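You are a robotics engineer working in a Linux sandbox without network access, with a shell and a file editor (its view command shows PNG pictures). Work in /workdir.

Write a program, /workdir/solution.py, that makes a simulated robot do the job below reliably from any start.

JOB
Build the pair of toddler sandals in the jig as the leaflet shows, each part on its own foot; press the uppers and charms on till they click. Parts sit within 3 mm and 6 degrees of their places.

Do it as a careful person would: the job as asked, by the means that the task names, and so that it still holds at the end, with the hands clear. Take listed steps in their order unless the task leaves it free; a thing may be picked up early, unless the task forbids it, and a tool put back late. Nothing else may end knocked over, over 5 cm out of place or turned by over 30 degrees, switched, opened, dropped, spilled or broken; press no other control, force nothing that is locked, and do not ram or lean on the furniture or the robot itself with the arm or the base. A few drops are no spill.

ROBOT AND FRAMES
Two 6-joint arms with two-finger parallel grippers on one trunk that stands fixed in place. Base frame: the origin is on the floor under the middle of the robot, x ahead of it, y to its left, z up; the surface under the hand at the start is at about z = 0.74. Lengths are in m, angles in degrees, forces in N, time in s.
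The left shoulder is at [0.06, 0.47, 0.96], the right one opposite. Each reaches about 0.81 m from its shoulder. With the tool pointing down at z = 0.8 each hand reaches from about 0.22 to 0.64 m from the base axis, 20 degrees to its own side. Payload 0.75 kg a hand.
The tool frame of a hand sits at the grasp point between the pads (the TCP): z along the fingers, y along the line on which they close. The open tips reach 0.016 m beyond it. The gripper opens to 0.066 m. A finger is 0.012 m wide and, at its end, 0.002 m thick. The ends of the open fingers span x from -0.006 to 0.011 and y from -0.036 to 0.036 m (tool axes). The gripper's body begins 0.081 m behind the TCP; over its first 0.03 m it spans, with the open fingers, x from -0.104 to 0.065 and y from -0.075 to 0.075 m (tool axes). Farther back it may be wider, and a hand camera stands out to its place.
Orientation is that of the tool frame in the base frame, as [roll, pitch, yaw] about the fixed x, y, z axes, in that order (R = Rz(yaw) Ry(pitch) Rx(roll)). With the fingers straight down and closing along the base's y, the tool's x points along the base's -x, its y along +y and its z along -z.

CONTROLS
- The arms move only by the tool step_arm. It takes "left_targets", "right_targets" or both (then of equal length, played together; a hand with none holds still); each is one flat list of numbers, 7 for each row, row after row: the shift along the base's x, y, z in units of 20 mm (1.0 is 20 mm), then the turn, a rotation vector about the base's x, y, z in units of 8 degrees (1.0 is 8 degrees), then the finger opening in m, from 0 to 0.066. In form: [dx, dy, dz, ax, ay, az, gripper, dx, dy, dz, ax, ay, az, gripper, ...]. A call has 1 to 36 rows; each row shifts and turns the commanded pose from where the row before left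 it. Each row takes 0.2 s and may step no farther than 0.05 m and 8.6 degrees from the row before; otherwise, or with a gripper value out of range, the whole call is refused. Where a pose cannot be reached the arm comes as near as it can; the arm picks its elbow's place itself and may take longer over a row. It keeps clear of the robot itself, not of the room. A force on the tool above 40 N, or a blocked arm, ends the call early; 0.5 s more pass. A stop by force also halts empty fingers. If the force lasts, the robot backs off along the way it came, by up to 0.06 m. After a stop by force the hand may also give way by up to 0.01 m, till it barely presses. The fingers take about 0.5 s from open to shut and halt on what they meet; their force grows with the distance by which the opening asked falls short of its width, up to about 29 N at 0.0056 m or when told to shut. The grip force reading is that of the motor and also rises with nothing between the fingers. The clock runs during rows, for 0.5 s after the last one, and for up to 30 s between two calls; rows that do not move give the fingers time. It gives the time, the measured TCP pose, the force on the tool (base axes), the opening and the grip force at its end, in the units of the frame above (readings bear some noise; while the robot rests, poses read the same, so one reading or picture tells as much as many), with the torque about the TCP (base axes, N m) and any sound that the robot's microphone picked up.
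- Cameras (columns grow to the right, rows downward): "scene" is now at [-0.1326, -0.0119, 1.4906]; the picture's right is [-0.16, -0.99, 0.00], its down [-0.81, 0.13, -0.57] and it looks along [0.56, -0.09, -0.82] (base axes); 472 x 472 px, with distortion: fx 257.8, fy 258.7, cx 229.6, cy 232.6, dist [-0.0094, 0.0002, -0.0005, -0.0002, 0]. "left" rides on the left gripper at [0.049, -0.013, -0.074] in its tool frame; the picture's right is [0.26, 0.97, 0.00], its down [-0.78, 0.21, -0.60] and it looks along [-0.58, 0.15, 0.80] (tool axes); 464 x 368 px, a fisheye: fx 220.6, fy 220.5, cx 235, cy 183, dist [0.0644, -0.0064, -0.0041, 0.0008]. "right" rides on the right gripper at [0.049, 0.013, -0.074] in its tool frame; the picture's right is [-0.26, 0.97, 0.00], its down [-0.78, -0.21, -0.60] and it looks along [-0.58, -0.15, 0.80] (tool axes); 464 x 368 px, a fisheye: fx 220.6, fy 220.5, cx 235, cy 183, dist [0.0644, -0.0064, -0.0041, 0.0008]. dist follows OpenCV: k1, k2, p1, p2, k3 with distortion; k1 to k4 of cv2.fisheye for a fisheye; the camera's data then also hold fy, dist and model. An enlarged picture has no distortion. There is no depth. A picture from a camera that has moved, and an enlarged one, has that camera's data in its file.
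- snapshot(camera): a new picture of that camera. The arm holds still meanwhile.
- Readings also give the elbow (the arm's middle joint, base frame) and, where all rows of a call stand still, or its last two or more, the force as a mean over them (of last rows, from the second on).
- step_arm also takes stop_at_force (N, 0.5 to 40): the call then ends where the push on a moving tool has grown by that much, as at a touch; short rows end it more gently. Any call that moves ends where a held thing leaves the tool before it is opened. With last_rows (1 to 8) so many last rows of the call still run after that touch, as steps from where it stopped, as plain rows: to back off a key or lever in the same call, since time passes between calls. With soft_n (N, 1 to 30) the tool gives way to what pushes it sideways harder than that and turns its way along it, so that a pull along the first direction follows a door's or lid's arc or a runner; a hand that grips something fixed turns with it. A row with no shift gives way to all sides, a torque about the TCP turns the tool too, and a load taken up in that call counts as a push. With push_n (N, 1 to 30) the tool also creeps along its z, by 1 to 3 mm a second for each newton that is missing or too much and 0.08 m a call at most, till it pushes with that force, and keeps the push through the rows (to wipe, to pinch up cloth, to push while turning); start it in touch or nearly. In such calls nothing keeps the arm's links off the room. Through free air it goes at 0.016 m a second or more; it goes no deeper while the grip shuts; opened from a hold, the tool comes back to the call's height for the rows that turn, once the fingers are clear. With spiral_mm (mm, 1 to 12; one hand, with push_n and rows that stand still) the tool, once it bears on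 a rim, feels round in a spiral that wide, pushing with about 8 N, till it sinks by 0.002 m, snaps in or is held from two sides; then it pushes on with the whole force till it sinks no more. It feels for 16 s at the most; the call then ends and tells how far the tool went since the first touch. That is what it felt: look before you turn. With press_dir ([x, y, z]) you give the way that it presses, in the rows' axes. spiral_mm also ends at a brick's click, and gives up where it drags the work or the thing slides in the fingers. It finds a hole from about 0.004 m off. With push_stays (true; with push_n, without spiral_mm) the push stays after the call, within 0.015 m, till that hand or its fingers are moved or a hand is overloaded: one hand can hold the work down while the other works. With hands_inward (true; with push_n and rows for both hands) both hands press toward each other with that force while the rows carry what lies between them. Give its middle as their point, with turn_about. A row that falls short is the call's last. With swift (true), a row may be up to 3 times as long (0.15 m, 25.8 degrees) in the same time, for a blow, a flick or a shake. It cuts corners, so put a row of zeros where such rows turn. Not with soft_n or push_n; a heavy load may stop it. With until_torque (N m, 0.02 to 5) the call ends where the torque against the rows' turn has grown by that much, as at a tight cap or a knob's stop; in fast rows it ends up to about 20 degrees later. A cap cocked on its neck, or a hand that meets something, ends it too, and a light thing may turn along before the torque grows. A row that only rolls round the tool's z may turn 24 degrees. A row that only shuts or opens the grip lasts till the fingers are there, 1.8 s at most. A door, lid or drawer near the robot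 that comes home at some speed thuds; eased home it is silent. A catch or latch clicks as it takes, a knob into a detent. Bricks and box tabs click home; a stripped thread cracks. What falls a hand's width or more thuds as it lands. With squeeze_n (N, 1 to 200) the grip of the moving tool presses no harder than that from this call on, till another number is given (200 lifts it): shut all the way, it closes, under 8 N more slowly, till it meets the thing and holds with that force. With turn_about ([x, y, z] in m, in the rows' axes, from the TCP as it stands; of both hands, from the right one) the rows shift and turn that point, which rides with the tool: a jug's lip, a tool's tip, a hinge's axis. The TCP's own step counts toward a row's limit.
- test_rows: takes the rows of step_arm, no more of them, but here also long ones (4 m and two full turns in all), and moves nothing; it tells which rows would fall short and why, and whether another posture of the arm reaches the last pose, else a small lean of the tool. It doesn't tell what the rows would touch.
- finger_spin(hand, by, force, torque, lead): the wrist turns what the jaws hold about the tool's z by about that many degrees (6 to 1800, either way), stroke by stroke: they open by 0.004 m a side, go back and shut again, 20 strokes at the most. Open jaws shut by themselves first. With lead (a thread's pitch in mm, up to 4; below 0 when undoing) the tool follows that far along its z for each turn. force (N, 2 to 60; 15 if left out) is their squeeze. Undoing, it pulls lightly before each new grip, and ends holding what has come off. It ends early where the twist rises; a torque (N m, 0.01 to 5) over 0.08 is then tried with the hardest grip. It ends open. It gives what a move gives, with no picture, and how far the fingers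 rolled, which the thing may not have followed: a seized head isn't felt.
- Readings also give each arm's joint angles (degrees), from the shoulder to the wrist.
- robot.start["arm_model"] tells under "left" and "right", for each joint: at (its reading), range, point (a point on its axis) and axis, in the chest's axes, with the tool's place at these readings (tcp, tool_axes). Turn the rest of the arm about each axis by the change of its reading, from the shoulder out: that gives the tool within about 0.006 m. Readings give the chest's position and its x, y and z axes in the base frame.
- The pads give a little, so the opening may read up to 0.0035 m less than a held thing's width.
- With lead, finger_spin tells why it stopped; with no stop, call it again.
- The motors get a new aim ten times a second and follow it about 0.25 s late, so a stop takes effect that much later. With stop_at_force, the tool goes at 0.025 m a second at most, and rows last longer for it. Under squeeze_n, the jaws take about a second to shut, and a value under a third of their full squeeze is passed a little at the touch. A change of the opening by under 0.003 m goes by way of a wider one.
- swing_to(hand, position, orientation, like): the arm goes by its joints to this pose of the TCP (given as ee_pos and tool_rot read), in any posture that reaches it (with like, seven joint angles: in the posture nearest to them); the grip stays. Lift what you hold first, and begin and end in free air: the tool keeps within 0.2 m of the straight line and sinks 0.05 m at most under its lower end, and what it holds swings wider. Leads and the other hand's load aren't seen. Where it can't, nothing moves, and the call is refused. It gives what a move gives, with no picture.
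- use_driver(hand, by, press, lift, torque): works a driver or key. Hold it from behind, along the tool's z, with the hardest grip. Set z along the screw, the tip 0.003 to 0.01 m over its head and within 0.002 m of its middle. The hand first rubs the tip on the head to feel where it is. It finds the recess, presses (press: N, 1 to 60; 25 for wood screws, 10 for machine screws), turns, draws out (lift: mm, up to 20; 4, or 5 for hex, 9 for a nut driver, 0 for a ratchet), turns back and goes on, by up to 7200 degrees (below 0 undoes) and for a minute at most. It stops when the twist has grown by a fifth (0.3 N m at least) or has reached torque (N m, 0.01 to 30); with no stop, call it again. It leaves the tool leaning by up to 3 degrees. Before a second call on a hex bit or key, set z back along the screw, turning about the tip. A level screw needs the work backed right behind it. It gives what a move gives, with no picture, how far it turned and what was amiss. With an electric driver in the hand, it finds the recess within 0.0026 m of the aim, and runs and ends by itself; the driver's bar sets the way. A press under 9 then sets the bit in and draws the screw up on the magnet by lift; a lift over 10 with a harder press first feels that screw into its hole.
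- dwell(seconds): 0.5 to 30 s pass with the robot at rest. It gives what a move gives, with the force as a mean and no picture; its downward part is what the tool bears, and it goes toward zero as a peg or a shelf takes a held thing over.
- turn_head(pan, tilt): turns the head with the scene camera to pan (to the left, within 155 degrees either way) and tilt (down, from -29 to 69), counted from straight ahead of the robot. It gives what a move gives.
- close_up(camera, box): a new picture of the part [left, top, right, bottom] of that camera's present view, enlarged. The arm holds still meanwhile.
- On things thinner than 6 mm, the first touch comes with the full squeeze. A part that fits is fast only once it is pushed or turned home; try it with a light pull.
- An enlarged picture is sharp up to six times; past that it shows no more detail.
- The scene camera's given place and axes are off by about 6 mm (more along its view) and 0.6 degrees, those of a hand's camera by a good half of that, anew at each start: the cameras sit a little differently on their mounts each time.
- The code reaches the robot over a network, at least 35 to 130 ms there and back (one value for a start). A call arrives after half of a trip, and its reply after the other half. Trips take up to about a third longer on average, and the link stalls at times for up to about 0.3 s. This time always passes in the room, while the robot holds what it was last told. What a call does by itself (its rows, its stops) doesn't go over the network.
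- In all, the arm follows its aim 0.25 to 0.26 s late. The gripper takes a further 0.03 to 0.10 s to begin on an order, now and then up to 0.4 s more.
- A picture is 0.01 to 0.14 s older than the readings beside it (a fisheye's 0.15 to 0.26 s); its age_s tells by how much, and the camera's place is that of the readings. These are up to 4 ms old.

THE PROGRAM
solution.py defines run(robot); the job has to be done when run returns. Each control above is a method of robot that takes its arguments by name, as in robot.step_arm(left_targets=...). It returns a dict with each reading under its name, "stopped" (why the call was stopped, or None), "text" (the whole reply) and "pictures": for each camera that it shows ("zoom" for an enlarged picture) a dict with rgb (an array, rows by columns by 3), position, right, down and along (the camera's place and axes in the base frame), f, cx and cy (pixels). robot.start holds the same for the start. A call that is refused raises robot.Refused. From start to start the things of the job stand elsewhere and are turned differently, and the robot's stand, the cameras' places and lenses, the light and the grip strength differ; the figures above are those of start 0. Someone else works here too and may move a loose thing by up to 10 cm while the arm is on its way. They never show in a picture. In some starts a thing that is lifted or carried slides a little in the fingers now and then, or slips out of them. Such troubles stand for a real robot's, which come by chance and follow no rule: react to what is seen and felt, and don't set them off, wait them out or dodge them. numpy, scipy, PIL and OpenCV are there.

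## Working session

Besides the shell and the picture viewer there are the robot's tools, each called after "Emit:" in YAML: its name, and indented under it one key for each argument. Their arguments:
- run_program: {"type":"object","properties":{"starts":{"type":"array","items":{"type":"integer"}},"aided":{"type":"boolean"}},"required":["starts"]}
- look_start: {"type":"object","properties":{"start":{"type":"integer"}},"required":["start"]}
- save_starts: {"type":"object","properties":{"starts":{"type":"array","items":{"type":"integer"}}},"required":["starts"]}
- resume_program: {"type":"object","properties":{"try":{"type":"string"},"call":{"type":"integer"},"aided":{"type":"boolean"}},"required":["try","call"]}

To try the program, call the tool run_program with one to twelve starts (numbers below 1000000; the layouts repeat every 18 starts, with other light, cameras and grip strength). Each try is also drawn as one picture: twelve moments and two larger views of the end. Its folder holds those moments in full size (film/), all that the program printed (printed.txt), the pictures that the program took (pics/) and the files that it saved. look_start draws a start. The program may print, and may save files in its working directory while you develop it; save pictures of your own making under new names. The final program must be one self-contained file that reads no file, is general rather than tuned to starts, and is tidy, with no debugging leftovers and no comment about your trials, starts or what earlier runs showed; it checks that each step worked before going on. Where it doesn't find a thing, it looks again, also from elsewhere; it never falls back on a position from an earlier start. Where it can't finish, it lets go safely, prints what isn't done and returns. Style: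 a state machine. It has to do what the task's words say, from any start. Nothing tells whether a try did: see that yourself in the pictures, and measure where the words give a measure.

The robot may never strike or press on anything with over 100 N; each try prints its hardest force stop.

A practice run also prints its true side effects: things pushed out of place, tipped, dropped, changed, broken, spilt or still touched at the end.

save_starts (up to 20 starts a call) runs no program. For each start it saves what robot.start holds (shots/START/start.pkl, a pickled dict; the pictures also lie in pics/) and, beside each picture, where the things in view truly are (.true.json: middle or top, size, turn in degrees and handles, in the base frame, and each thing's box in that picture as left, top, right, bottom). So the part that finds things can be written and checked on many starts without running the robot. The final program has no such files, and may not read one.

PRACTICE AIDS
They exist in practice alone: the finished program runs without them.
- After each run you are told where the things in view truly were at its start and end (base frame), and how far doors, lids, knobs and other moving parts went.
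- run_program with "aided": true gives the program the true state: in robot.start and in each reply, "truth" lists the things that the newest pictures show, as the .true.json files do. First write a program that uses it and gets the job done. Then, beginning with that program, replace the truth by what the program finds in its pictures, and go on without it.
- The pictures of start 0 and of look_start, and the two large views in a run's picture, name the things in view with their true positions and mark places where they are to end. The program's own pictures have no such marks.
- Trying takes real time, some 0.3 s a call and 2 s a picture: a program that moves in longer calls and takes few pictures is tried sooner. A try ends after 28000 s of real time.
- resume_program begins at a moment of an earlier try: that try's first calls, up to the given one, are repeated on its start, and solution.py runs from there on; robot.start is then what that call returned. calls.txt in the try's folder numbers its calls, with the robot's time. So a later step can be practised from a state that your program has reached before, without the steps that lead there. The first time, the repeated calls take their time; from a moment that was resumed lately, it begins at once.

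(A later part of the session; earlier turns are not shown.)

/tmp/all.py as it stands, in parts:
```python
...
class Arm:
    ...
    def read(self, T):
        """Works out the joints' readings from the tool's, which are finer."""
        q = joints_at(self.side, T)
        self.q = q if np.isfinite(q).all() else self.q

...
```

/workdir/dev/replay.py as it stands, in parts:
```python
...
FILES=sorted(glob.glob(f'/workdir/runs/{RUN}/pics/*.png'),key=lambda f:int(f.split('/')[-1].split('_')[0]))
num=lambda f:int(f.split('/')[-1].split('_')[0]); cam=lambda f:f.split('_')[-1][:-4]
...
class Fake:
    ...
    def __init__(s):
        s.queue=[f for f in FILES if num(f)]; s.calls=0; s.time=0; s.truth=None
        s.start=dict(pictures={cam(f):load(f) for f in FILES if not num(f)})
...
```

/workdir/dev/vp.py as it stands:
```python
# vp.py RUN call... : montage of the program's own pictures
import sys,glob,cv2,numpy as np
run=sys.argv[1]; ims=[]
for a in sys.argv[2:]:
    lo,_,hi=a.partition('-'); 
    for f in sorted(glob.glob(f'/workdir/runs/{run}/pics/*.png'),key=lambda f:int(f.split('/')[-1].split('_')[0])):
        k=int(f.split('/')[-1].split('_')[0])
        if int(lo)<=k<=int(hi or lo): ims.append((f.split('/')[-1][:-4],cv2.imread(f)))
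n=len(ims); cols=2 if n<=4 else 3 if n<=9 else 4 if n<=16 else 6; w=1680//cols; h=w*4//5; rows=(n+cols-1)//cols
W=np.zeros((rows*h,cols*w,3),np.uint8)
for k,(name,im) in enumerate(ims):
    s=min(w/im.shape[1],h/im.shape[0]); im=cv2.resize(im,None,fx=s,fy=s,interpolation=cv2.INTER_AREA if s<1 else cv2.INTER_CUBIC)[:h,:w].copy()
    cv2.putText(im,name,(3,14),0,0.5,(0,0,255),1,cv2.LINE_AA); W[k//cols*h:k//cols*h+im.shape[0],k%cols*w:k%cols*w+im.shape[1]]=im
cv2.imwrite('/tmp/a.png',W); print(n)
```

```bash
cd /workdir && python3 dev/vp.py 033_start111 129 144 146 153 246 248 && sed -n 1,400p src/80_plan.py
```

```text
6


# ---------------------------------------------------------------- room for the hand

def box_points(x, y, z, spacing):
    """Points (m) on the faces of a box given in mm."""
    grid = np.stack(np.meshgrid(*[np.linspace(a, b, int((b - a) / spacing) + 2) for a, b in (x, y, z)], indexing='ij'), -1)
    outer = np.ones(grid.shape[:3], bool)
    outer[1:-1, 1:-1, 1:-1] = False
    return grid[outer] * MM


# the gripper's rail, camera, bracket and wrist in the tool's axes
HAND_BODY = np.concatenate([box_points((-24, 22), (-75, 75), (-111, -80), 10), box_points((20, 66), (-32, 32), (-100, -60), 10),
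                            box_points((-104, -24), (-30, 30), (-150, -106), 10), box_points((-35, 35), (-35, 35), (-235, -111), 20)])


def finger_points():
    """Points on the edges of one shut finger, closest at its tip."""
    sections = finger_sections(0)[0]
    back = np.r_[0:14:1.5, 14:40:2.5, 40:97:5]
    rings = np.array([[np.interp(back, sections[0, 0, 2] - sections[:, 0, 2], sections[:, k, i]) for i in range(3)] for k in range(4)])
    return np.concatenate([subdivide(corners, 6) for corners in rings.transpose(2, 0, 1)]) * MM


FINGER = finger_points()


def fingers_at(opening):
    one = FINGER + (0, opening / 2, 0)
    return np.r_[one, one * (1, -1, 1)]


class Terrain:
    """The height of everything round the table, in cells of a millimetre, also grown by some margins."""

    CORNER, CELLS = np.array([-0.1, -1.0]), (1200, 2000)
    MARGINS = (1, 2, 3, 5)

    def __init__(self, bench, without=()):
        height = np.full(self.CELLS, TABLE, np.float32)
        for part in bench.known():
            if part not in without:
                points = apply(part.T, part.mesh.cloud(0.7 * MM)[0])
                np.maximum.at(height, self.cells(points), points[:, 2])
        for outline, top in bench.furniture():
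            cv2.fillConvexPoly(height, np.array(self.cells(outline)[::-1], np.int32).T.copy(), top)
        self.height = {r: cv2.dilate(height, cv2.getStructuringElement(cv2.MORPH_ELLIPSE, (2 * r + 1,) * 2)) for r in self.MARGINS}
        self.height[12] = cv2.dilate(height, np.ones((21, 21), np.uint8))

    def cells(self, points):
        index = np.clip(((points[..., :2] - self.CORNER) / MM).astype(int), 0, np.subtract(self.CELLS, 1))
        return index[..., 0], index[..., 1]

    def under(self, points, margin=1):
        return self.height[margin][self.cells(points)]

    def headroom(self, points, margin):
        return (points[..., 2] - self.under(points, margin)).min(-1)

    def finger_room(self, tool, opening):
        """The margin (mm) that the fingers keep at a pose and on their way straight down to it."""
        points = apply(tool, fingers_at(opening))
        return max([0] + [r for r in self.MARGINS if self.headroom(points, r) > 0.3 * MM])

    def body_room(self, side, tool):
        """How far the gripper's body and the forearm stay above things."""
        q = joints_at(side, tool)
        elbow = SHOULDER * (1, side, 1) + UPPER_ARM * (turn('z', -side * q[0]) @ turn('y', q[1] + CRANK))[:, 2]
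        axis = np.linspace(tool[:3, 3] - HAND * tool[:3, 2], elbow, 12)[:-3]
        forearm = (axis[:, None] + ring(oval((0, 0), 0.04, n=8), -0.035)).reshape(-1, 3)
        return self.headroom(np.r_[apply(tool, HAND_BODY), forearm], 12)


# ---------------------------------------------------------------- grasps

LEANS = (-30, -15, 0, 12, 22, 30, 36, 42)  # of the tool about its closing line; above zero the camera gets overhead
LOWEST = np.array([-168, -90, 27, -150, 14, -170])
HIGHEST = np.array([168, 67, 150, 150, 118, 170])


def pinch(middle, angle, lean, tip):
    """The tool's pose with its fingertips either side of a point, closing in some direction, their ends at a height."""
    R = turn('z', angle - 90) @ turn('y', 180 + lean)
    points = FINGER @ R.T
    points = points[points[:, 2] < points[:, 2].min() + 0.004]
    touch = points.mean(0) - R[:, 1] * (points.mean(0) @ R[:, 1])
    return pose((middle[0] - touch[0], middle[1] - touch[1], tip - points[:, 2].min()), R)


class Grasp:
    """The tool's pose in a part's axes, and the part's width between the fingers."""

    def __init__(self, T, width, cost=0.0):
        self.T, self.width, self.cost = T, width, cost

    def fouls(self, mesh):
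        """Tells whether the fingers would meet the part anywhere but near their tips."""
        x, y, z = (apply(inverse(self.T), mesh.cloud(1.5 * MM)[0]) / MM).T
        sections = np.reshape(S['finger'], (-1, 5))[::-1]
        back, front, inner, outer = (np.interp(z, sections[:, 0], column) for column in sections.T[1:])
        out = np.abs(y) - self.width / MM / 2
        return ((z < 16.5) & (x > back - 1) & (x < front + 1) & (out > inner + 0.8 - np.clip(4 - z, 0, 15) / 10) & (out < outer + 6)).any()


def span(points, through, angle, low, high):
    """The middle and the width of what two fingertips meet of some points along a line, between two heights."""
    R = turn('z', angle)[:2, :2]
    along, aside = ((points[:, :2] - through) @ R).T
    along = along[(np.abs(aside) < 0.005) & (points[:, 2] > low) & (points[:, 2] < high)]
    if not len(along):
        return through, 0.0
    return through + R[:, 0] * (along.max() + along.min()) / 2, along.max() - along.min()


def grip_lines(kind):
    """Lines along which the fingers may close: a point (mm), a direction, the tips' height (mm) and a cost."""
    if kind in SOLES:  # a sole tends to slide in the grip towards its waist
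        return [(-2, -27, 2, 1.5, 0), (-2, -23, 2, 1.5, 0.5), (-2, -19, 2, 1.5, 1.5), (-2, -37, 2, 1.5, 1.5), (-2, -58, 0, 1.5, 4)]
    if kind in CUSHIONS:  # near its long axis an oval tends to turn in the grip
        return [(0, 0, angle, 3.3, 0.6 * abs(np.sin(np.radians(angle)))) for angle in range(0, 180, 15)]
    if kind in UPPERS:
        return [{'toe cap': (0, -3.45, 3, 2, 0), 'heel cup': (0, -2, 0, 6, 0), 'strap': (1.15, -0.35, -4, 2, 0)}[kind]]
    # a charm lies stillest between the fingers where it is narrowest
    mesh = mesh_for(kind, 'L')
    middle = mesh.middle[:2] * (kind == 'heart')
    angles = np.arange(0, 180, 6)
    widths = np.array([span(mesh.cloud(0.7 * MM)[0], middle, angle, 0, 1)[1] for angle in angles])
    return [(*(middle / MM), angle, 1.5, 1.5 * (width - widths.min()) / MM) for angle, width in zip(angles, widths)]


@lru_cache(maxsize=None)
def grasps_for(kind, foot):
    """An upper may also be taken with one finger higher than the other, which gives the arm more reach."""
    mesh, mirror = mesh_for(kind, foot), 1 if foot == 'L' else -1
    grasps, leans = [], (22, 28, 34) if kind in CUSHIONS else LEANS
    for roll in (0, -9, 9) if kind in UPPERS else (0,):
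        rolled = pose(R=turn('y', roll))
        points = apply(rolled, mesh.cloud(0.7 * MM)[0])
        for x, y, angle, tip, cost in grip_lines(kind):
            tip = (tip + 0.5 * abs(roll)) * MM
            middle, width = span(points, np.array([x * mirror, y]) * MM, angle * mirror, tip, tip + 6 * MM)
            grasps += [Grasp(inverse(rolled) @ pinch(middle, angle * mirror + about, lean, tip), width,
                             cost + 0.8 * abs(roll) + ((lean - 26) / 22) ** 2) for about in (0, 180) for lean in leans]
    return [grasp for grasp in grasps if grasp.width < WIDEST - 0.004 and not grasp.fouls(mesh)]


def strain(side, tools):
    """The cost of the arm's posture at some poses and just above them; infinite where it can't get there."""
    cost = 0
    for rise in (0, HOVER):
        raised = tools.copy()
        raised[..., 2, 3] += rise
        q = joints_at(side, raised)
        room = np.minimum(q - LOWEST, HIGHEST - q)
        cost = cost + np.where((room > 0).all(-1), (np.clip(1 - room / (15, 15, 25, 60, 20, 15), 0, 1) ** 2).sum(-1), np.inf)
    return cost


class Leg:
    """One carrying of a part: by which arm, in which grasp, with which openings and to where."""

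    def __init__(self, arm, grasp, wide, ajar, goal, final):
        self.arm, self.grasp, self.wide, self.ajar, self.goal, self.final = arm, grasp, wide, ajar, goal, final
        self.failures = 0
        self.stops = []  # the poses at which the part is taken up, on this leg and those that follow

    def upright(self):
        return tilt_of(self.goal) < 1


def clearance_cost(terrain, arm, tool, width, slack):
    """The cost of a tight fit of the hand at a pose, and the best opening there."""
    body = terrain.body_room(arm.side, tool)
    if not (body > 0.006 and arm.reaches(tool)):
        return np.inf, 0
    options = [(min(terrain.finger_room(tool, opening), (opening - width) / 2 / MM + slack), opening)
               for opening in np.minimum(width + np.array([5, 7, 10]) * MM, WIDEST)]
    room, opening = max(options)
    return (np.inf if room < 1 else 10 / room ** 2) + max(0, 1 - body / 0.025) * 2, opening


def resting_places(bench, terrain, part, tight=False):
    """Poses on free table at which a part can be set down on its way. Tight ones are sought only where both hands reach."""
    margin, step, side = (5, 0.006, 0.21) if tight else (12, 0.015, 0.54)
    grid = np.mgrid[0.25:0.62:step, -side:side + MM:step].reshape(2, -1).T
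    for point in bench.blocked:
        grid = grid[np.linalg.norm(grid - point[:2], axis=1) > 0.07]
    hull = cv2.convexHull(np.float32(part.mesh.vertices[:, :2]))[:, 0]
    outline = ring(cv2.approxPolyDP(hull, 0.001, True)[:, 0], 0) - part.mesh.middle * (1, 1, 0)
    outline = np.concatenate([subdivide(outline, 3) * k for k in (1, 0.6, 0.2)]) + UP * (TABLE + 0.001)
    places = []
    for yaw in np.arange(0, KINDS[part.kind][1], (20 if part.mesh.radius > 0.03 else 45) / (2 if tight else 1)):
        R = turn('z', yaw)
        points = outline @ R.T + ring(grid, 0)[:, None]
        clear = terrain.headroom(points, margin) > 0
        free = grid[clear][depth_inside(bench.table, points[clear, :, :2]).min(1) > 1.6 * margin * MM]
        _, first = np.unique(np.round(free / np.where(np.abs(free[:, 1:]) < 0.25, 0.04, 0.1)), axis=0, return_index=True)
        places += [lying(part.mesh, xy, R) for xy in free[first]]
    return np.array(places).reshape(-1, 4, 4)


class Route:
    """The cheapest way to bring a part to one of some poses, with rests on the table where one grasp won't do.

    Holds are pairs of an arm and a grasp. Room for the hand is checked only where a cheap route needs it."""

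    REST = 6

    def __init__(self, bench, arms, part, held=None, ignored=()):
        """`held` is the hold in which the part is already, if it is in a hand. `ignored` parts are thought away."""
        self.bench, self.part = bench, part
        self.holds = [(arm, grasp) for arm in arms for grasp in grasps_for(*part.shape)] + [held] * bool(held)
        self.terrain = Terrain(bench, without=[part, *ignored])
        self.places = np.concatenate([[part.T], bench.seats(part)])
        self.ends = len(self.places)
        self.cost, self.openings, self.screened = self.price(self.places), {}, set()
        for shunned_arm, shunned_grasp in part.shunned:
            self.cost[[arm is shunned_arm and gap(grasp.T, shunned_grasp.T)[1] < 20 for arm, grasp in self.holds], 1:] += 9
        if held:
            self.cost[:-1, 0], self.cost[-1, 0] = np.inf, 0
            self.openings[len(self.holds) - 1, 0] = WIDEST

    def price(self, places):
        tools = np.array([grasp.T for _, grasp in self.holds])[:, None]
        sides = np.array([arm.side for arm, _ in self.holds])
        cost = np.zeros((len(tools), len(places)), np.float32)
        for chunk in np.array_split(np.arange(len(tools)), 1 + cost.size // 50000):
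            for side in np.unique(sides[chunk]):
                rows = chunk[sides[chunk] == side]
                cost[rows] = strain(side, places @ tools[rows])
        return cost + np.float32([[grasp.cost / 2 + 0.5] for _, grasp in self.holds])

    def check(self, hold, place):
        arm, grasp = self.holds[hold]
        if hold not in self.screened and place >= self.ends:
            self.screened.add(hold)
            points = apply(grasp.T, HAND_BODY[::7]) @ self.places[self.ends:, :3, :3].transpose(0, 2, 1) + self.places[self.ends:, None, :3, 3]
            self.cost[hold, self.ends:][self.terrain.headroom(points, 12) < 0.006] = np.inf
        extra, self.openings[hold, place] = clearance_cost(self.terrain, arm, self.places[place] @ grasp.T, grasp.width,
                                                           2 if 0 < place < self.ends else 0)
        self.cost[hold, place] += extra - 0.5

    def cheapest(self, most_rests):
        """The cost of the best route as far as it is known, and its steps as pairs of a hold and a place."""
        cost, ends = self.cost, self.ends
        to_go, onward = [cost[:, 1:ends].min(1)], []
        for _ in range(most_rests):
            onward.append(cost[:, ends:] + to_go[-1][:, None])
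            to_go.append((cost[:, ends:] + onward[-1].min(0)).min(1) + self.REST)
        totals = np.array(to_go) + cost[:, 0]
        rests, hold = np.unravel_index(totals.argmin(), totals.shape)
        steps = [(hold, 0)]
        for ahead in onward[:rests][::-1]:
            place = (cost[hold, ends:] + ahead.min(0)).argmin()
            steps += [(hold, ends + place), (ahead[:, place].argmin(), ends + place)]
            hold = steps[-1][0]
        return totals.min(), steps + [(hold, 1 + cost[hold, 1:ends].argmin())]

    def settle(self, most_rests):
        for attempt in range(400):
            total, steps = self.cheapest(most_rests)
            if not np.isfinite(total):
                break
            for step in steps:
                if step not in self.openings:
                    self.check(*step)
            checked = sum(self.cost[step] for step in steps) + self.REST * (len(steps) // 2 - 1)
            if checked < total + 0.02 * attempt + 0.01:
                return checked, steps
        return np.inf, None

    def first_leg(self):
        for step in zip(*np.nonzero(np.isfinite(self.cost))):
            if step[1] == 0 and step not in self.openings:
                self.check(*step)
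        best = self.settle(0)
        for tight in (False, True):
            if best[0] > (6 if tight else 1) * self.REST + 2 and np.isfinite(self.cost[:, 0]).any():
                rests = resting_places(self.bench, self.terrain, self.part, tight)
                self.places, self.cost = np.concatenate([self.places, rests]), np.c_[self.cost, self.price(rests) + 2 * tight]
                self.screened.clear()
                for most_rests in (1, 2) if len(rests) else ():
                    if best[0] > self.REST * most_rests + 2:
                        best = min(best, self.settle(most_rests), key=lambda route: route[0])
        steps = best[1]
        if steps is None:
            return None
        (hold, _), (_, place) = steps[:2]
        leg = Leg(*self.holds[hold], self.openings[steps[0]], self.openings[steps[1]], self.places[place], place < self.ends)
        leg.stops = [self.places[place] for _, place in steps[::2]]
        leg.total, leg.route = best[0], [(self.holds[h][0].hand, round(np.degrees(np.arcsin(self.holds[h][1].T[2, 0]))), round(float(self.cost[h, p]), 1), np.round(self.places[p][:2, 3], 2).tolist(), round(self.holds[h][1].width / MM)) for h, p in steps]  #LOG
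        return leg


# ---------------------------------------------------------------- righting what has fallen or slid

SWINGS = (-60, -54, -48, -42, -36, -30, -15, 0, 15, 30, 36, 42, 48, 54, 60)  # the leans between which a hand turns a part


def lean_cost(lean):
    return abs(lean) / 40 + (max(abs(lean) - 36, 0) / 12) ** 2


def let_go_at(part, grasp, R):
    """The pose over the origin at which a part is let go in some turn with the hand clear of the table, and its fall from there."""
    T = lying(part.mesh, (0, 0), R)
    fingers, body = (apply(T @ grasp.T, points)[:, 2].min() for points in (fingers_at(WIDEST), HAND_BODY))
    fall = max(0, TABLE + MM - fingers, TABLE + 0.013 - body)
    return above(T, fall), fall


def lies_in(part, grasp, most_tilt):
    """The poses at which a hand that closes level can let a part go so that it ends under some tilt, with costs; the best first."""
    lies = []
    for lean in SWINGS:
        R = turn('y', 180 + lean) @ grasp.T[:3, :3].T
        tilt, roll = tumble(*part.shape, R)
        if tilt < most_tilt and (tilt < tilt_of(R) + 3.5 or most_tilt > 180):  # what rolls the wrong way may roll on
            T, fall = let_go_at(part, grasp, R)
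            if fall < 0.016:
                lies.append((tilt / 10 + roll / 0.004 + fall / 0.002 + tilt_of(R) / 10 + lean_cost(lean), T))
    return sorted(lies, key=lambda lie: lie[0])


def closing_lines(part):
    """The middle, direction, width and cost of lines along which the fingers can take a fallen part from outside."""
    cloud, mirror = part.mesh.cloud(0.7 * MM)[0], 1 if part.shape[1] == 'L' else -1
    for x, y, angle, tip, cost in grip_lines(part.kind)[::3 if part.small else 1]:
        y -= 9 * (part.kind == 'heel cup')  # a finger could pass the end of its shorter side
        middle, width = span(cloud, np.array([x * mirror, y]) * MM, angle * mirror, tip * MM, (tip + 6) * MM)
        yield apply(part.T, np.r_[middle, (tip + 3) * MM]), part.T[:3, :3] @ turn('z', angle * mirror)[:, 0], width, cost / 2
    points = apply(part.T, cloud)
    height = (points[:, 2].min() + points[:, 2].max()) / 2
    for angle in range(0, 180, 10):
        middle, width = span(points, part.middle()[:2], angle, height - 4 * MM, height + 4 * MM)
        if width > max(5 * MM, 0.8 * span(points, part.middle()[:2], angle, 0, np.inf)[1]):
            yield np.r_[middle, height], turn('z', angle)[:, 0], width, 1 + width / 0.006


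def grasp_round(part, middle, direction, lean):
    """The grasp along a closing line, clear of the floor and centred on all that gets between the pads."""
    points = apply(part.T, part.mesh.cloud(MM)[0])
    ahead = np.cross(direction, UP) / np.linalg.norm(direction[:2])
    tool = pose(middle, np.c_[ahead, direction, np.cross(ahead, direction)]) @ pinch((0, 0), 90, lean, -4 * MM)
    tool = above(tool, max(0, points[:, 2].min() + 1.5 * MM - apply(tool, fingers_at(min(2 * part.mesh.radius, WIDEST)))[:, 2].min()))
    x, y, z = apply(inverse(tool), points).T
    y = y[(x > -0.005) & (x < 0.01) & (z > 0) & (z < 0.015)]
    return Grasp(inverse(part.T) @ tool @ pose((0, (y.max() + y.min()) / 2, 0)), np.ptp(y)) if len(y) else None


def plan_righting(bench, arms, part):
    """A leg that lays a fallen part on free table, turned as near upright as the hand can lean.

    Where no hand gets at it for that, the leg lays it down as it lies, but so that a hand does."""
    terrain, most_tilt, options = Terrain(bench, without=[part]), max(tilt_of(part.T) - 35, 20), []
    for (middle, direction, width, cost), sign, lean in product(closing_lines(part), (1, -1), SWINGS):
        grasp = abs(direction[2]) < 0.6 and grasp_round(part, middle, sign * direction, lean)
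        if grasp and width - 0.003 < grasp.width < WIDEST - 0.003 and apply(part.T @ grasp.T, HAND_BODY)[:, 2].min() > TABLE + 0.012:
            tried = sum(gap(grasp.T, other.T)[1] < 20 for _, other in part.shunned)
            grasp.cost = cost + lean_cost(lean) + 2 * abs(direction[2]) + 2 * tried
            options.append((grasp, lies_in(part, grasp, most_tilt)))
    options = [(grasp, lies) for grasp, lies in options if not grasp.fouls(part.mesh)]
    righting = sorted((option for option in options if option[1]), key=lambda option: option[0].cost + option[1][0][0])
    spots = open_spots(bench, terrain, part)

    def first_leg(options, then=None):
        for (grasp, lies), arm in product(options, arms):
            if np.isfinite(strain(arm.side, part.T @ grasp.T)):
                cost, wide = clearance_cost(terrain, arm, part.T @ grasp.T, grasp.width, 0)
                leg = np.isfinite(cost) and lay_down(terrain, arm, part, grasp, lies, spots, then)
                if leg:
                    leg.wide = wide
                    return leg
        return None

    leg = first_leg(righting)
    if leg is None and righting and part.toppled():
        unturned = [(grasp, [(0, let_go_at(part, grasp, part.T[:3, :3])[0])]) for grasp, _ in options]
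        leg = first_leg(sorted(unturned, key=lambda option: option[0].cost), then=righting[0][0])
    return leg


def open_spots(bench, terrain, part):
    """Points on free table, each with a cost that is lower where a part has more room to tumble."""
    spots = np.unique(np.round(resting_places(bench, terrain, part)[:, :2] @ np.r_[part.mesh.middle, 1], 3), axis=0)
    round_it = ring(oval((0, 0), part.mesh.radius + 0.02, n=24), TABLE + MM) + ring(spots, 0)[:, None]
    cramped = (terrain.under(round_it, 12) > TABLE + MM) | (depth_inside(bench.table, round_it[..., :2]) < 0.04)
    return list(zip(spots, 4 * cramped.mean(1)))


def lay_down(terrain, arm, part, grasp, lies, spots, then=None):
    """A leg that ends with a part in the best possible of some lies on one of some spots; also within reach of a grasp `then`."""
    ajar, outline = min(grasp.width + 0.02, WIDEST), part.mesh.cloud(4 * MM)[0]
    grasps = [grasp] + [then] * bool(then)
    for _, lie in lies if spots else ():
        goals = np.array([flat(*xy, 0, yaw) @ lie for xy, _ in spots for yaw in range(0, 360, 30)])
        cost = sum(strain(arm.side, goals @ g.T) for g in grasps) + np.repeat([cramped for _, cramped in spots], 12)
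        for goal in goals[np.argsort(cost)[:min(60, np.isfinite(cost).sum())]]:
            if terrain.headroom(apply(goal, outline), 12) > -MM and all(
```

View /tmp/a.png

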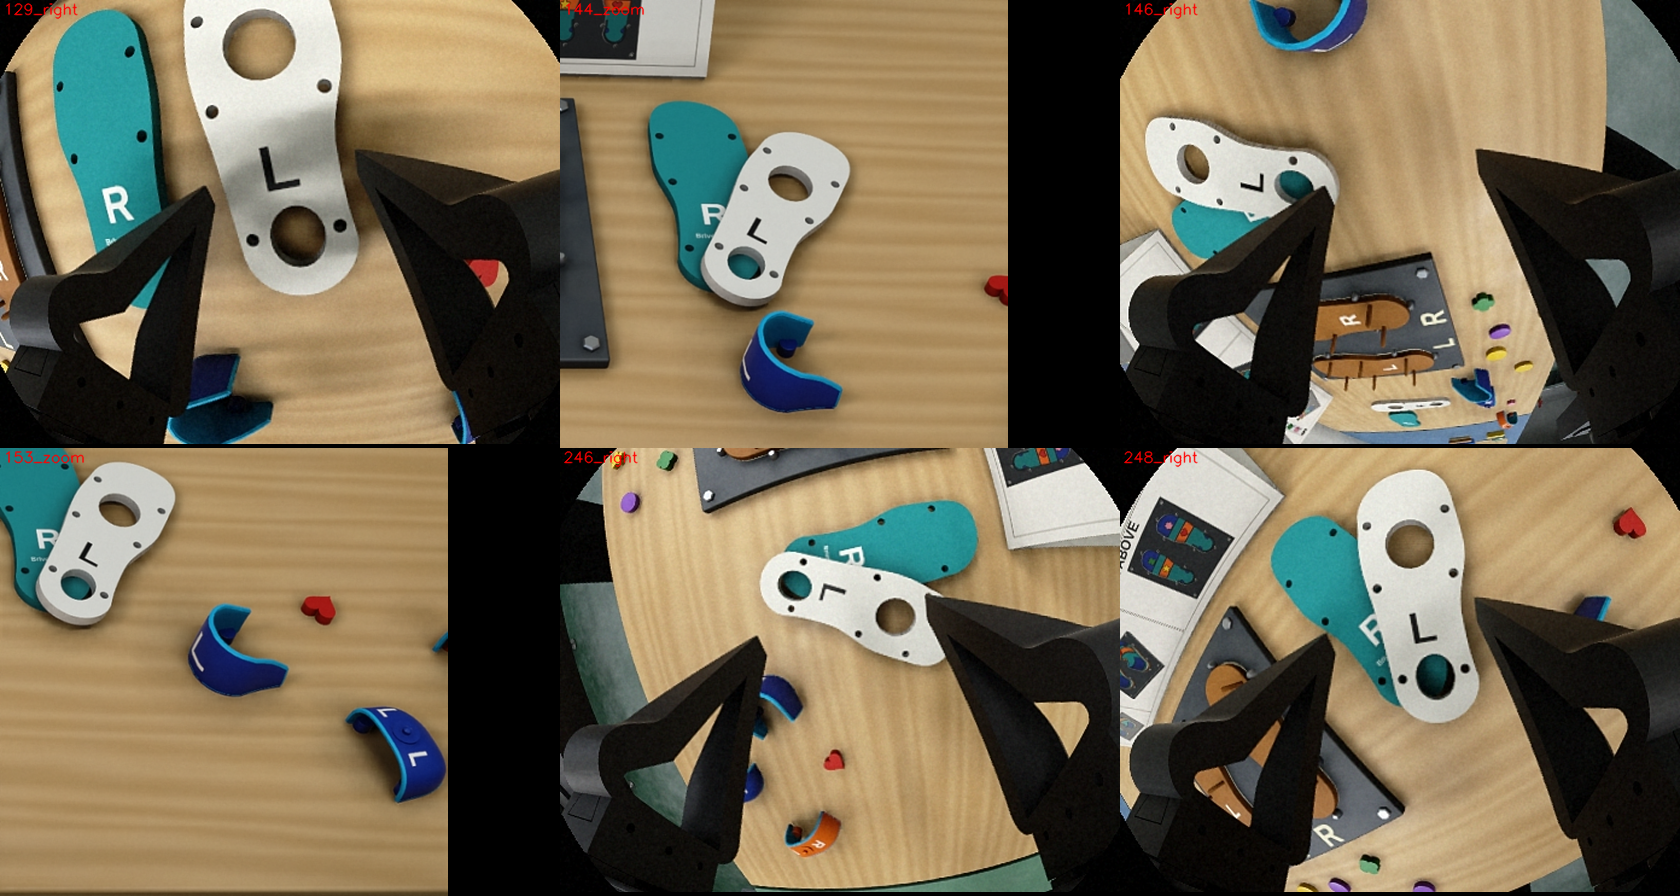

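```bash
cd /workdir && python3 dev/vp.py 033_start111 140 141 142 143 144 149 150 151 152 153 154 155 156 157 158 244 && sed -n 112,126p runs/033_start111/calls.txt | cut -c1-200; cat dev/vp.py
```

```text
16
112 178.1 s step_arm
113 179.9 s step_arm
114 183.8 s step_arm
115 184.7 s swing_to
116 184.8 s close_up
117 185.0 s close_up
118 185.1 s close_up
119 185.2 s close_up
120 185.8 s close_up
121 192.7 s step_arm
122 193.4 s snapshot
123 197.8 s step_arm
124 197.9 s close_up
125 198.1 s close_up
126 198.2 s close_up
# vp.py RUN call... : montage of the program's own pictures
import sys,glob,cv2,numpy as np
run=sys.argv[1]; ims=[]
for a in sys.argv[2:]:
    lo,_,hi=a.partition('-'); 
    for f in sorted(glob.glob(f'/workdir/runs/{run}/pics/*.png'),key=lambda f:int(f.split('/')[-1].split('_')[0])):
        k=int(f.split('/')[-1].split('_')[0])
        if int(lo)<=k<=int(hi or lo): ims.append((f.split('/')[-1][:-4],cv2.imread(f)))
n=len(ims); cols=2 if n<=4 else 3 if n<=9 else 4 if n<=16 else 6; w=1680//cols; h=w*4//5; rows=(n+cols-1)//cols
W=np.zeros((rows*h,cols*w,3),np.uint8)
for k,(name,im) in enumerate(ims):
    s=min(w/im.shape[1],h/im.shape[0]); im=cv2.resize(im,None,fx=s,fy=s,interpolation=cv2.INTER_AREA if s<1 else cv2.INTER_CUBIC)[:h,:w].copy()
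    cv2.putText(im,name,(3,14),0,0.5,(0,0,255),1,cv2.LINE_AA); W[k//cols*h:k//cols*h+im.shape[0],k%cols*w:k%cols*w+im.shape[1]]=im
cv2.imwrite('/tmp/a.png',W); print(n)
```

View /tmp/a.png

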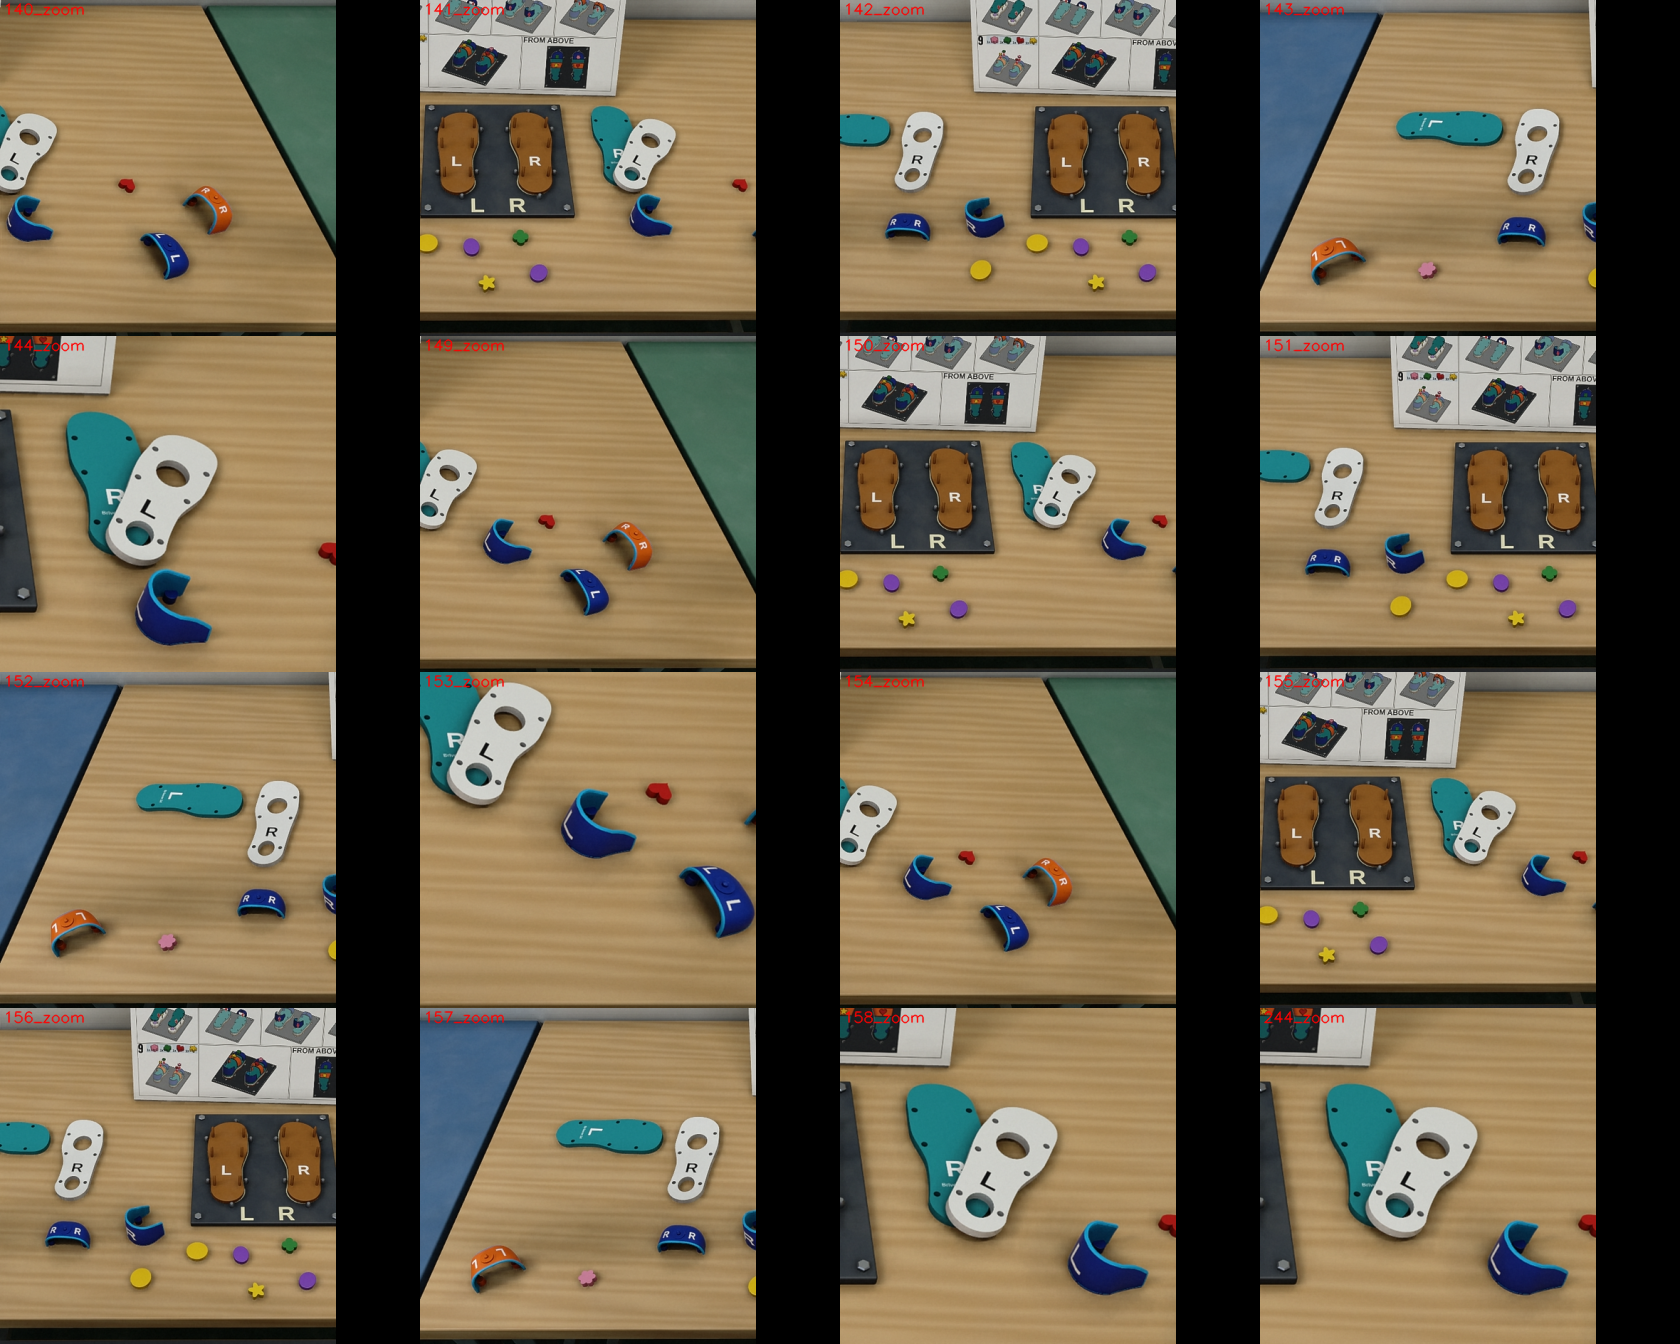

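```bash
cd /workdir && python3 - <<'E'
s=open('dev/replay.py').read()
s=s.replace("s.queue=[f for f in FILES if num(f)]","s.queue=[f for f in FILES if num(f) and num(f) not in set(map(int,os.environ.get('SKIP','').split()))]")
open('dev/replay.py','w').write(s)
E
SKIP="146" python3 dev/replay.py 033_start111 508 523 728 842 867 912 935 960 > /tmp/r111.txt 2>&1; grep -v "REPLAY skips\|refresh\|settle" /tmp/r111.txt | cut -c1-250 | sed -n '62,400p'
```

```text
[251 0s 26r] look#18 right blur 1.8 d [ 0.14 -0.06  0.11 -0.    0.04 -0.  ] Ljig:0.56/133 Routs:0.77/22 Rfoot:1.00/122 Lheel:0.00/79
      focus 1.00/297 moved [-0.01 -0.   -0.14  0.18  0.39 -0.  ] 
[251 0s 26r] at grasp -0.0 [-0. -0.  0.  0.  0.  0.] [0 0 0]
[251 0s 26r] gripped 0.04757827858105155 0.0479 0
[256 0s 26r] look#19 right blur 3.2 d [-0.32 -1.31  0.3  -0.35  0.11 -0.18] Ljig:0.79/115 Routs:0.94/122 Rmids:0.99/118 Lball:0.69/29 Rheel:0.83/24 Rfoot:0.88/16
      held 0.74/303 moved [ 0.1   0.25  0.4   0.11 -0.05 -0.66] 
[259 0s 28r] look#20 right blur 1.5 d [ 0.07 -0.37  0.24  0.03  0.07 -0.08] Ljig:0.80/477 Routs:0.78/175 Rmids:0.99/129 Lball:0.49/41 Rheel:0.59/34 Lstar:0.27/11
      held 0.74/711 moved [ 0.04 -0.1  -0.04 -0.1  -0.11 -0.04] 
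[259 0s 28r] probed [-0. -0. -6.] [0 0 0] False
[259 0s 28r] lowered [-0. -0.  0.] [0 0 0]
[259 0s 28r] press 6 [-0. -0.  0.] [0 0 0]
[273 0s 30r] look#21 right blur 1.0 d [ 0.01 -0.28 -0.   -0.07  0.01  0.  ] Ljig:0.82/506 Louts:0.96/97 Routs:0.92/171 Rmids:0.97/118 Lball:0.71/28 Rheel:0.85/26 Rfoot:1.00/11 Lstar:0.63/19
      focus 0.97/684 moved [ 1.61 -0.52  1.39 -0.17  0.53  0.26] 
[273 0s 30r] INSPECT left midsole placed [ 1.61 -0.52  1.39 -0.17  0.53  0.26] 0.97 False 0
      stack Louts[-0.  -1.   0.  -0.  -0.  -0.2] Routs[ 0.5 -0.5 -0.  -0.   0.   0.2] Lmids[ 0.6 -1.8  0.  -0.  -0.  -0.1]
[273 0s 30r] CHOOSE right midsole [('left', 36, 2.4, [0.52, 0.24], 48), ('left', 36, 2.0, [0.29, -0.21], 48), ('right', 22, 0.4, [0.29, -0.21], 48), ('right', 22, 0.4, [0.51, -0.11], 48)]
[280 0s 31r] look#22 left blur 3.7 d [-0.63 -0.39 -0.1   0.04 -0.05  0.11] Ljig:0.49/121 Louts:0.75/84 Lmids:0.94/104 Lfoot:0.91/126 Rtoe :0.97/92 Rflow:0.00/11
      focus 1.00/242 moved [-0.72 -0.6   0.   -0.   -0.   -0.04] 
[283 0s 31r] look#23 left blur 2.6 d [-0.52 -0.46  0.19  0.18 -0.05  0.14] Ljig:0.40/96 Louts:0.88/41 Lfoot:0.76/59 Rtoe :0.48/79
      focus 0.94/298 moved [-0.43 -0.08 -0.   -0.   -0.    0.04] 
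[283 0s 31r] at grasp 0.0 [ 0.  0. -0. -0.  0. -0.] [0 0 0]
[283 0s 31r] gripped 0.04747255524435761 0.0478 0
[292 0s 32r] look#24 left blur 4.1 d [ 0.39  0.52 -0.44  0.15  0.07  0.09] Lheel:0.90/20 Rheel:0.52/23 Rfoot:0.74/42 Lheel:0.00/90 Lstar:0.78/23
      held 0.89/302 moved [-0.1   0.2  -0.82 -0.19 -0.4   0.61] 
[292 0s 32r] set down [ 0.  0. -0.] [0 0 0]
[298 0s 32r] look#25 left blur 2.3 d [-1.17  0.63  0.58  0.23  0.23  0.28] Lheel:0.96/24 Rheel:0.21/24 Rfoot:0.77/43 Lheel:0.00/137 Lclov:0.85/13 Lstar:0.85/26
      focus 0.99/774 moved [ 1.92  0.13  0.   -0.   -0.   -0.42] 
[298 0s 32r] INSPECT right midsole loose [ 1.92  0.13  0.   -0.   -0.   -0.42] 0.99 False 0
      stack Louts[ 0.  -0.9  0.  -0.  -0.  -0.2] Routs[ 0.6 -0.5 -0.  -0.   0.   0.2] Lmids[ 0.4 -1.5  0.  -0.  -0.  -0.1]
[298 0s 32r] CHOOSE right midsole [('right', 22, 0.4, [0.29, -0.21], 48), ('right', 22, 0.4, [0.51, -0.11], 48)]
[302 0s 33r] look#26 right blur 3.5 d [-0.38  0.12 -0.52  0.04  0.15 -0.23] Ljig:0.58/96 Lheel:0.93/29 Rheel:0.84/19 Rfoot:0.80/79 Lheel:0.00/91 Lclov:0.76/21 Lstar:0.79/19
      focus 1.00/257 moved [-0.45  1.31  0.   -0.    0.    0.27] 
[304 0s 33r] look#27 right blur 1.9 d [-0.07 -0.05  0.27  0.    0.1   0.05] Ljig:0.64/25 Lheel:0.68/34 Rheel:0.64/11 Rfoot:0.76/25 Lheel:0.00/94 Lclov:0.67/24 Lstar:0.70/23
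      focus 0.93/321 moved [ 0.11 -0.16  0.   -0.    0.   -0.03] 
[304 0s 33r] at grasp 0.0 [ 0.  0. -0. -0. -0.  0.] [0 0 0]
[304 0s 33r] gripped 0.0475767279572056 0.0479 0
stopped: replayed slip
END wanted scene True, next is /workdir/runs/033_start111/pics/319_right.png
```

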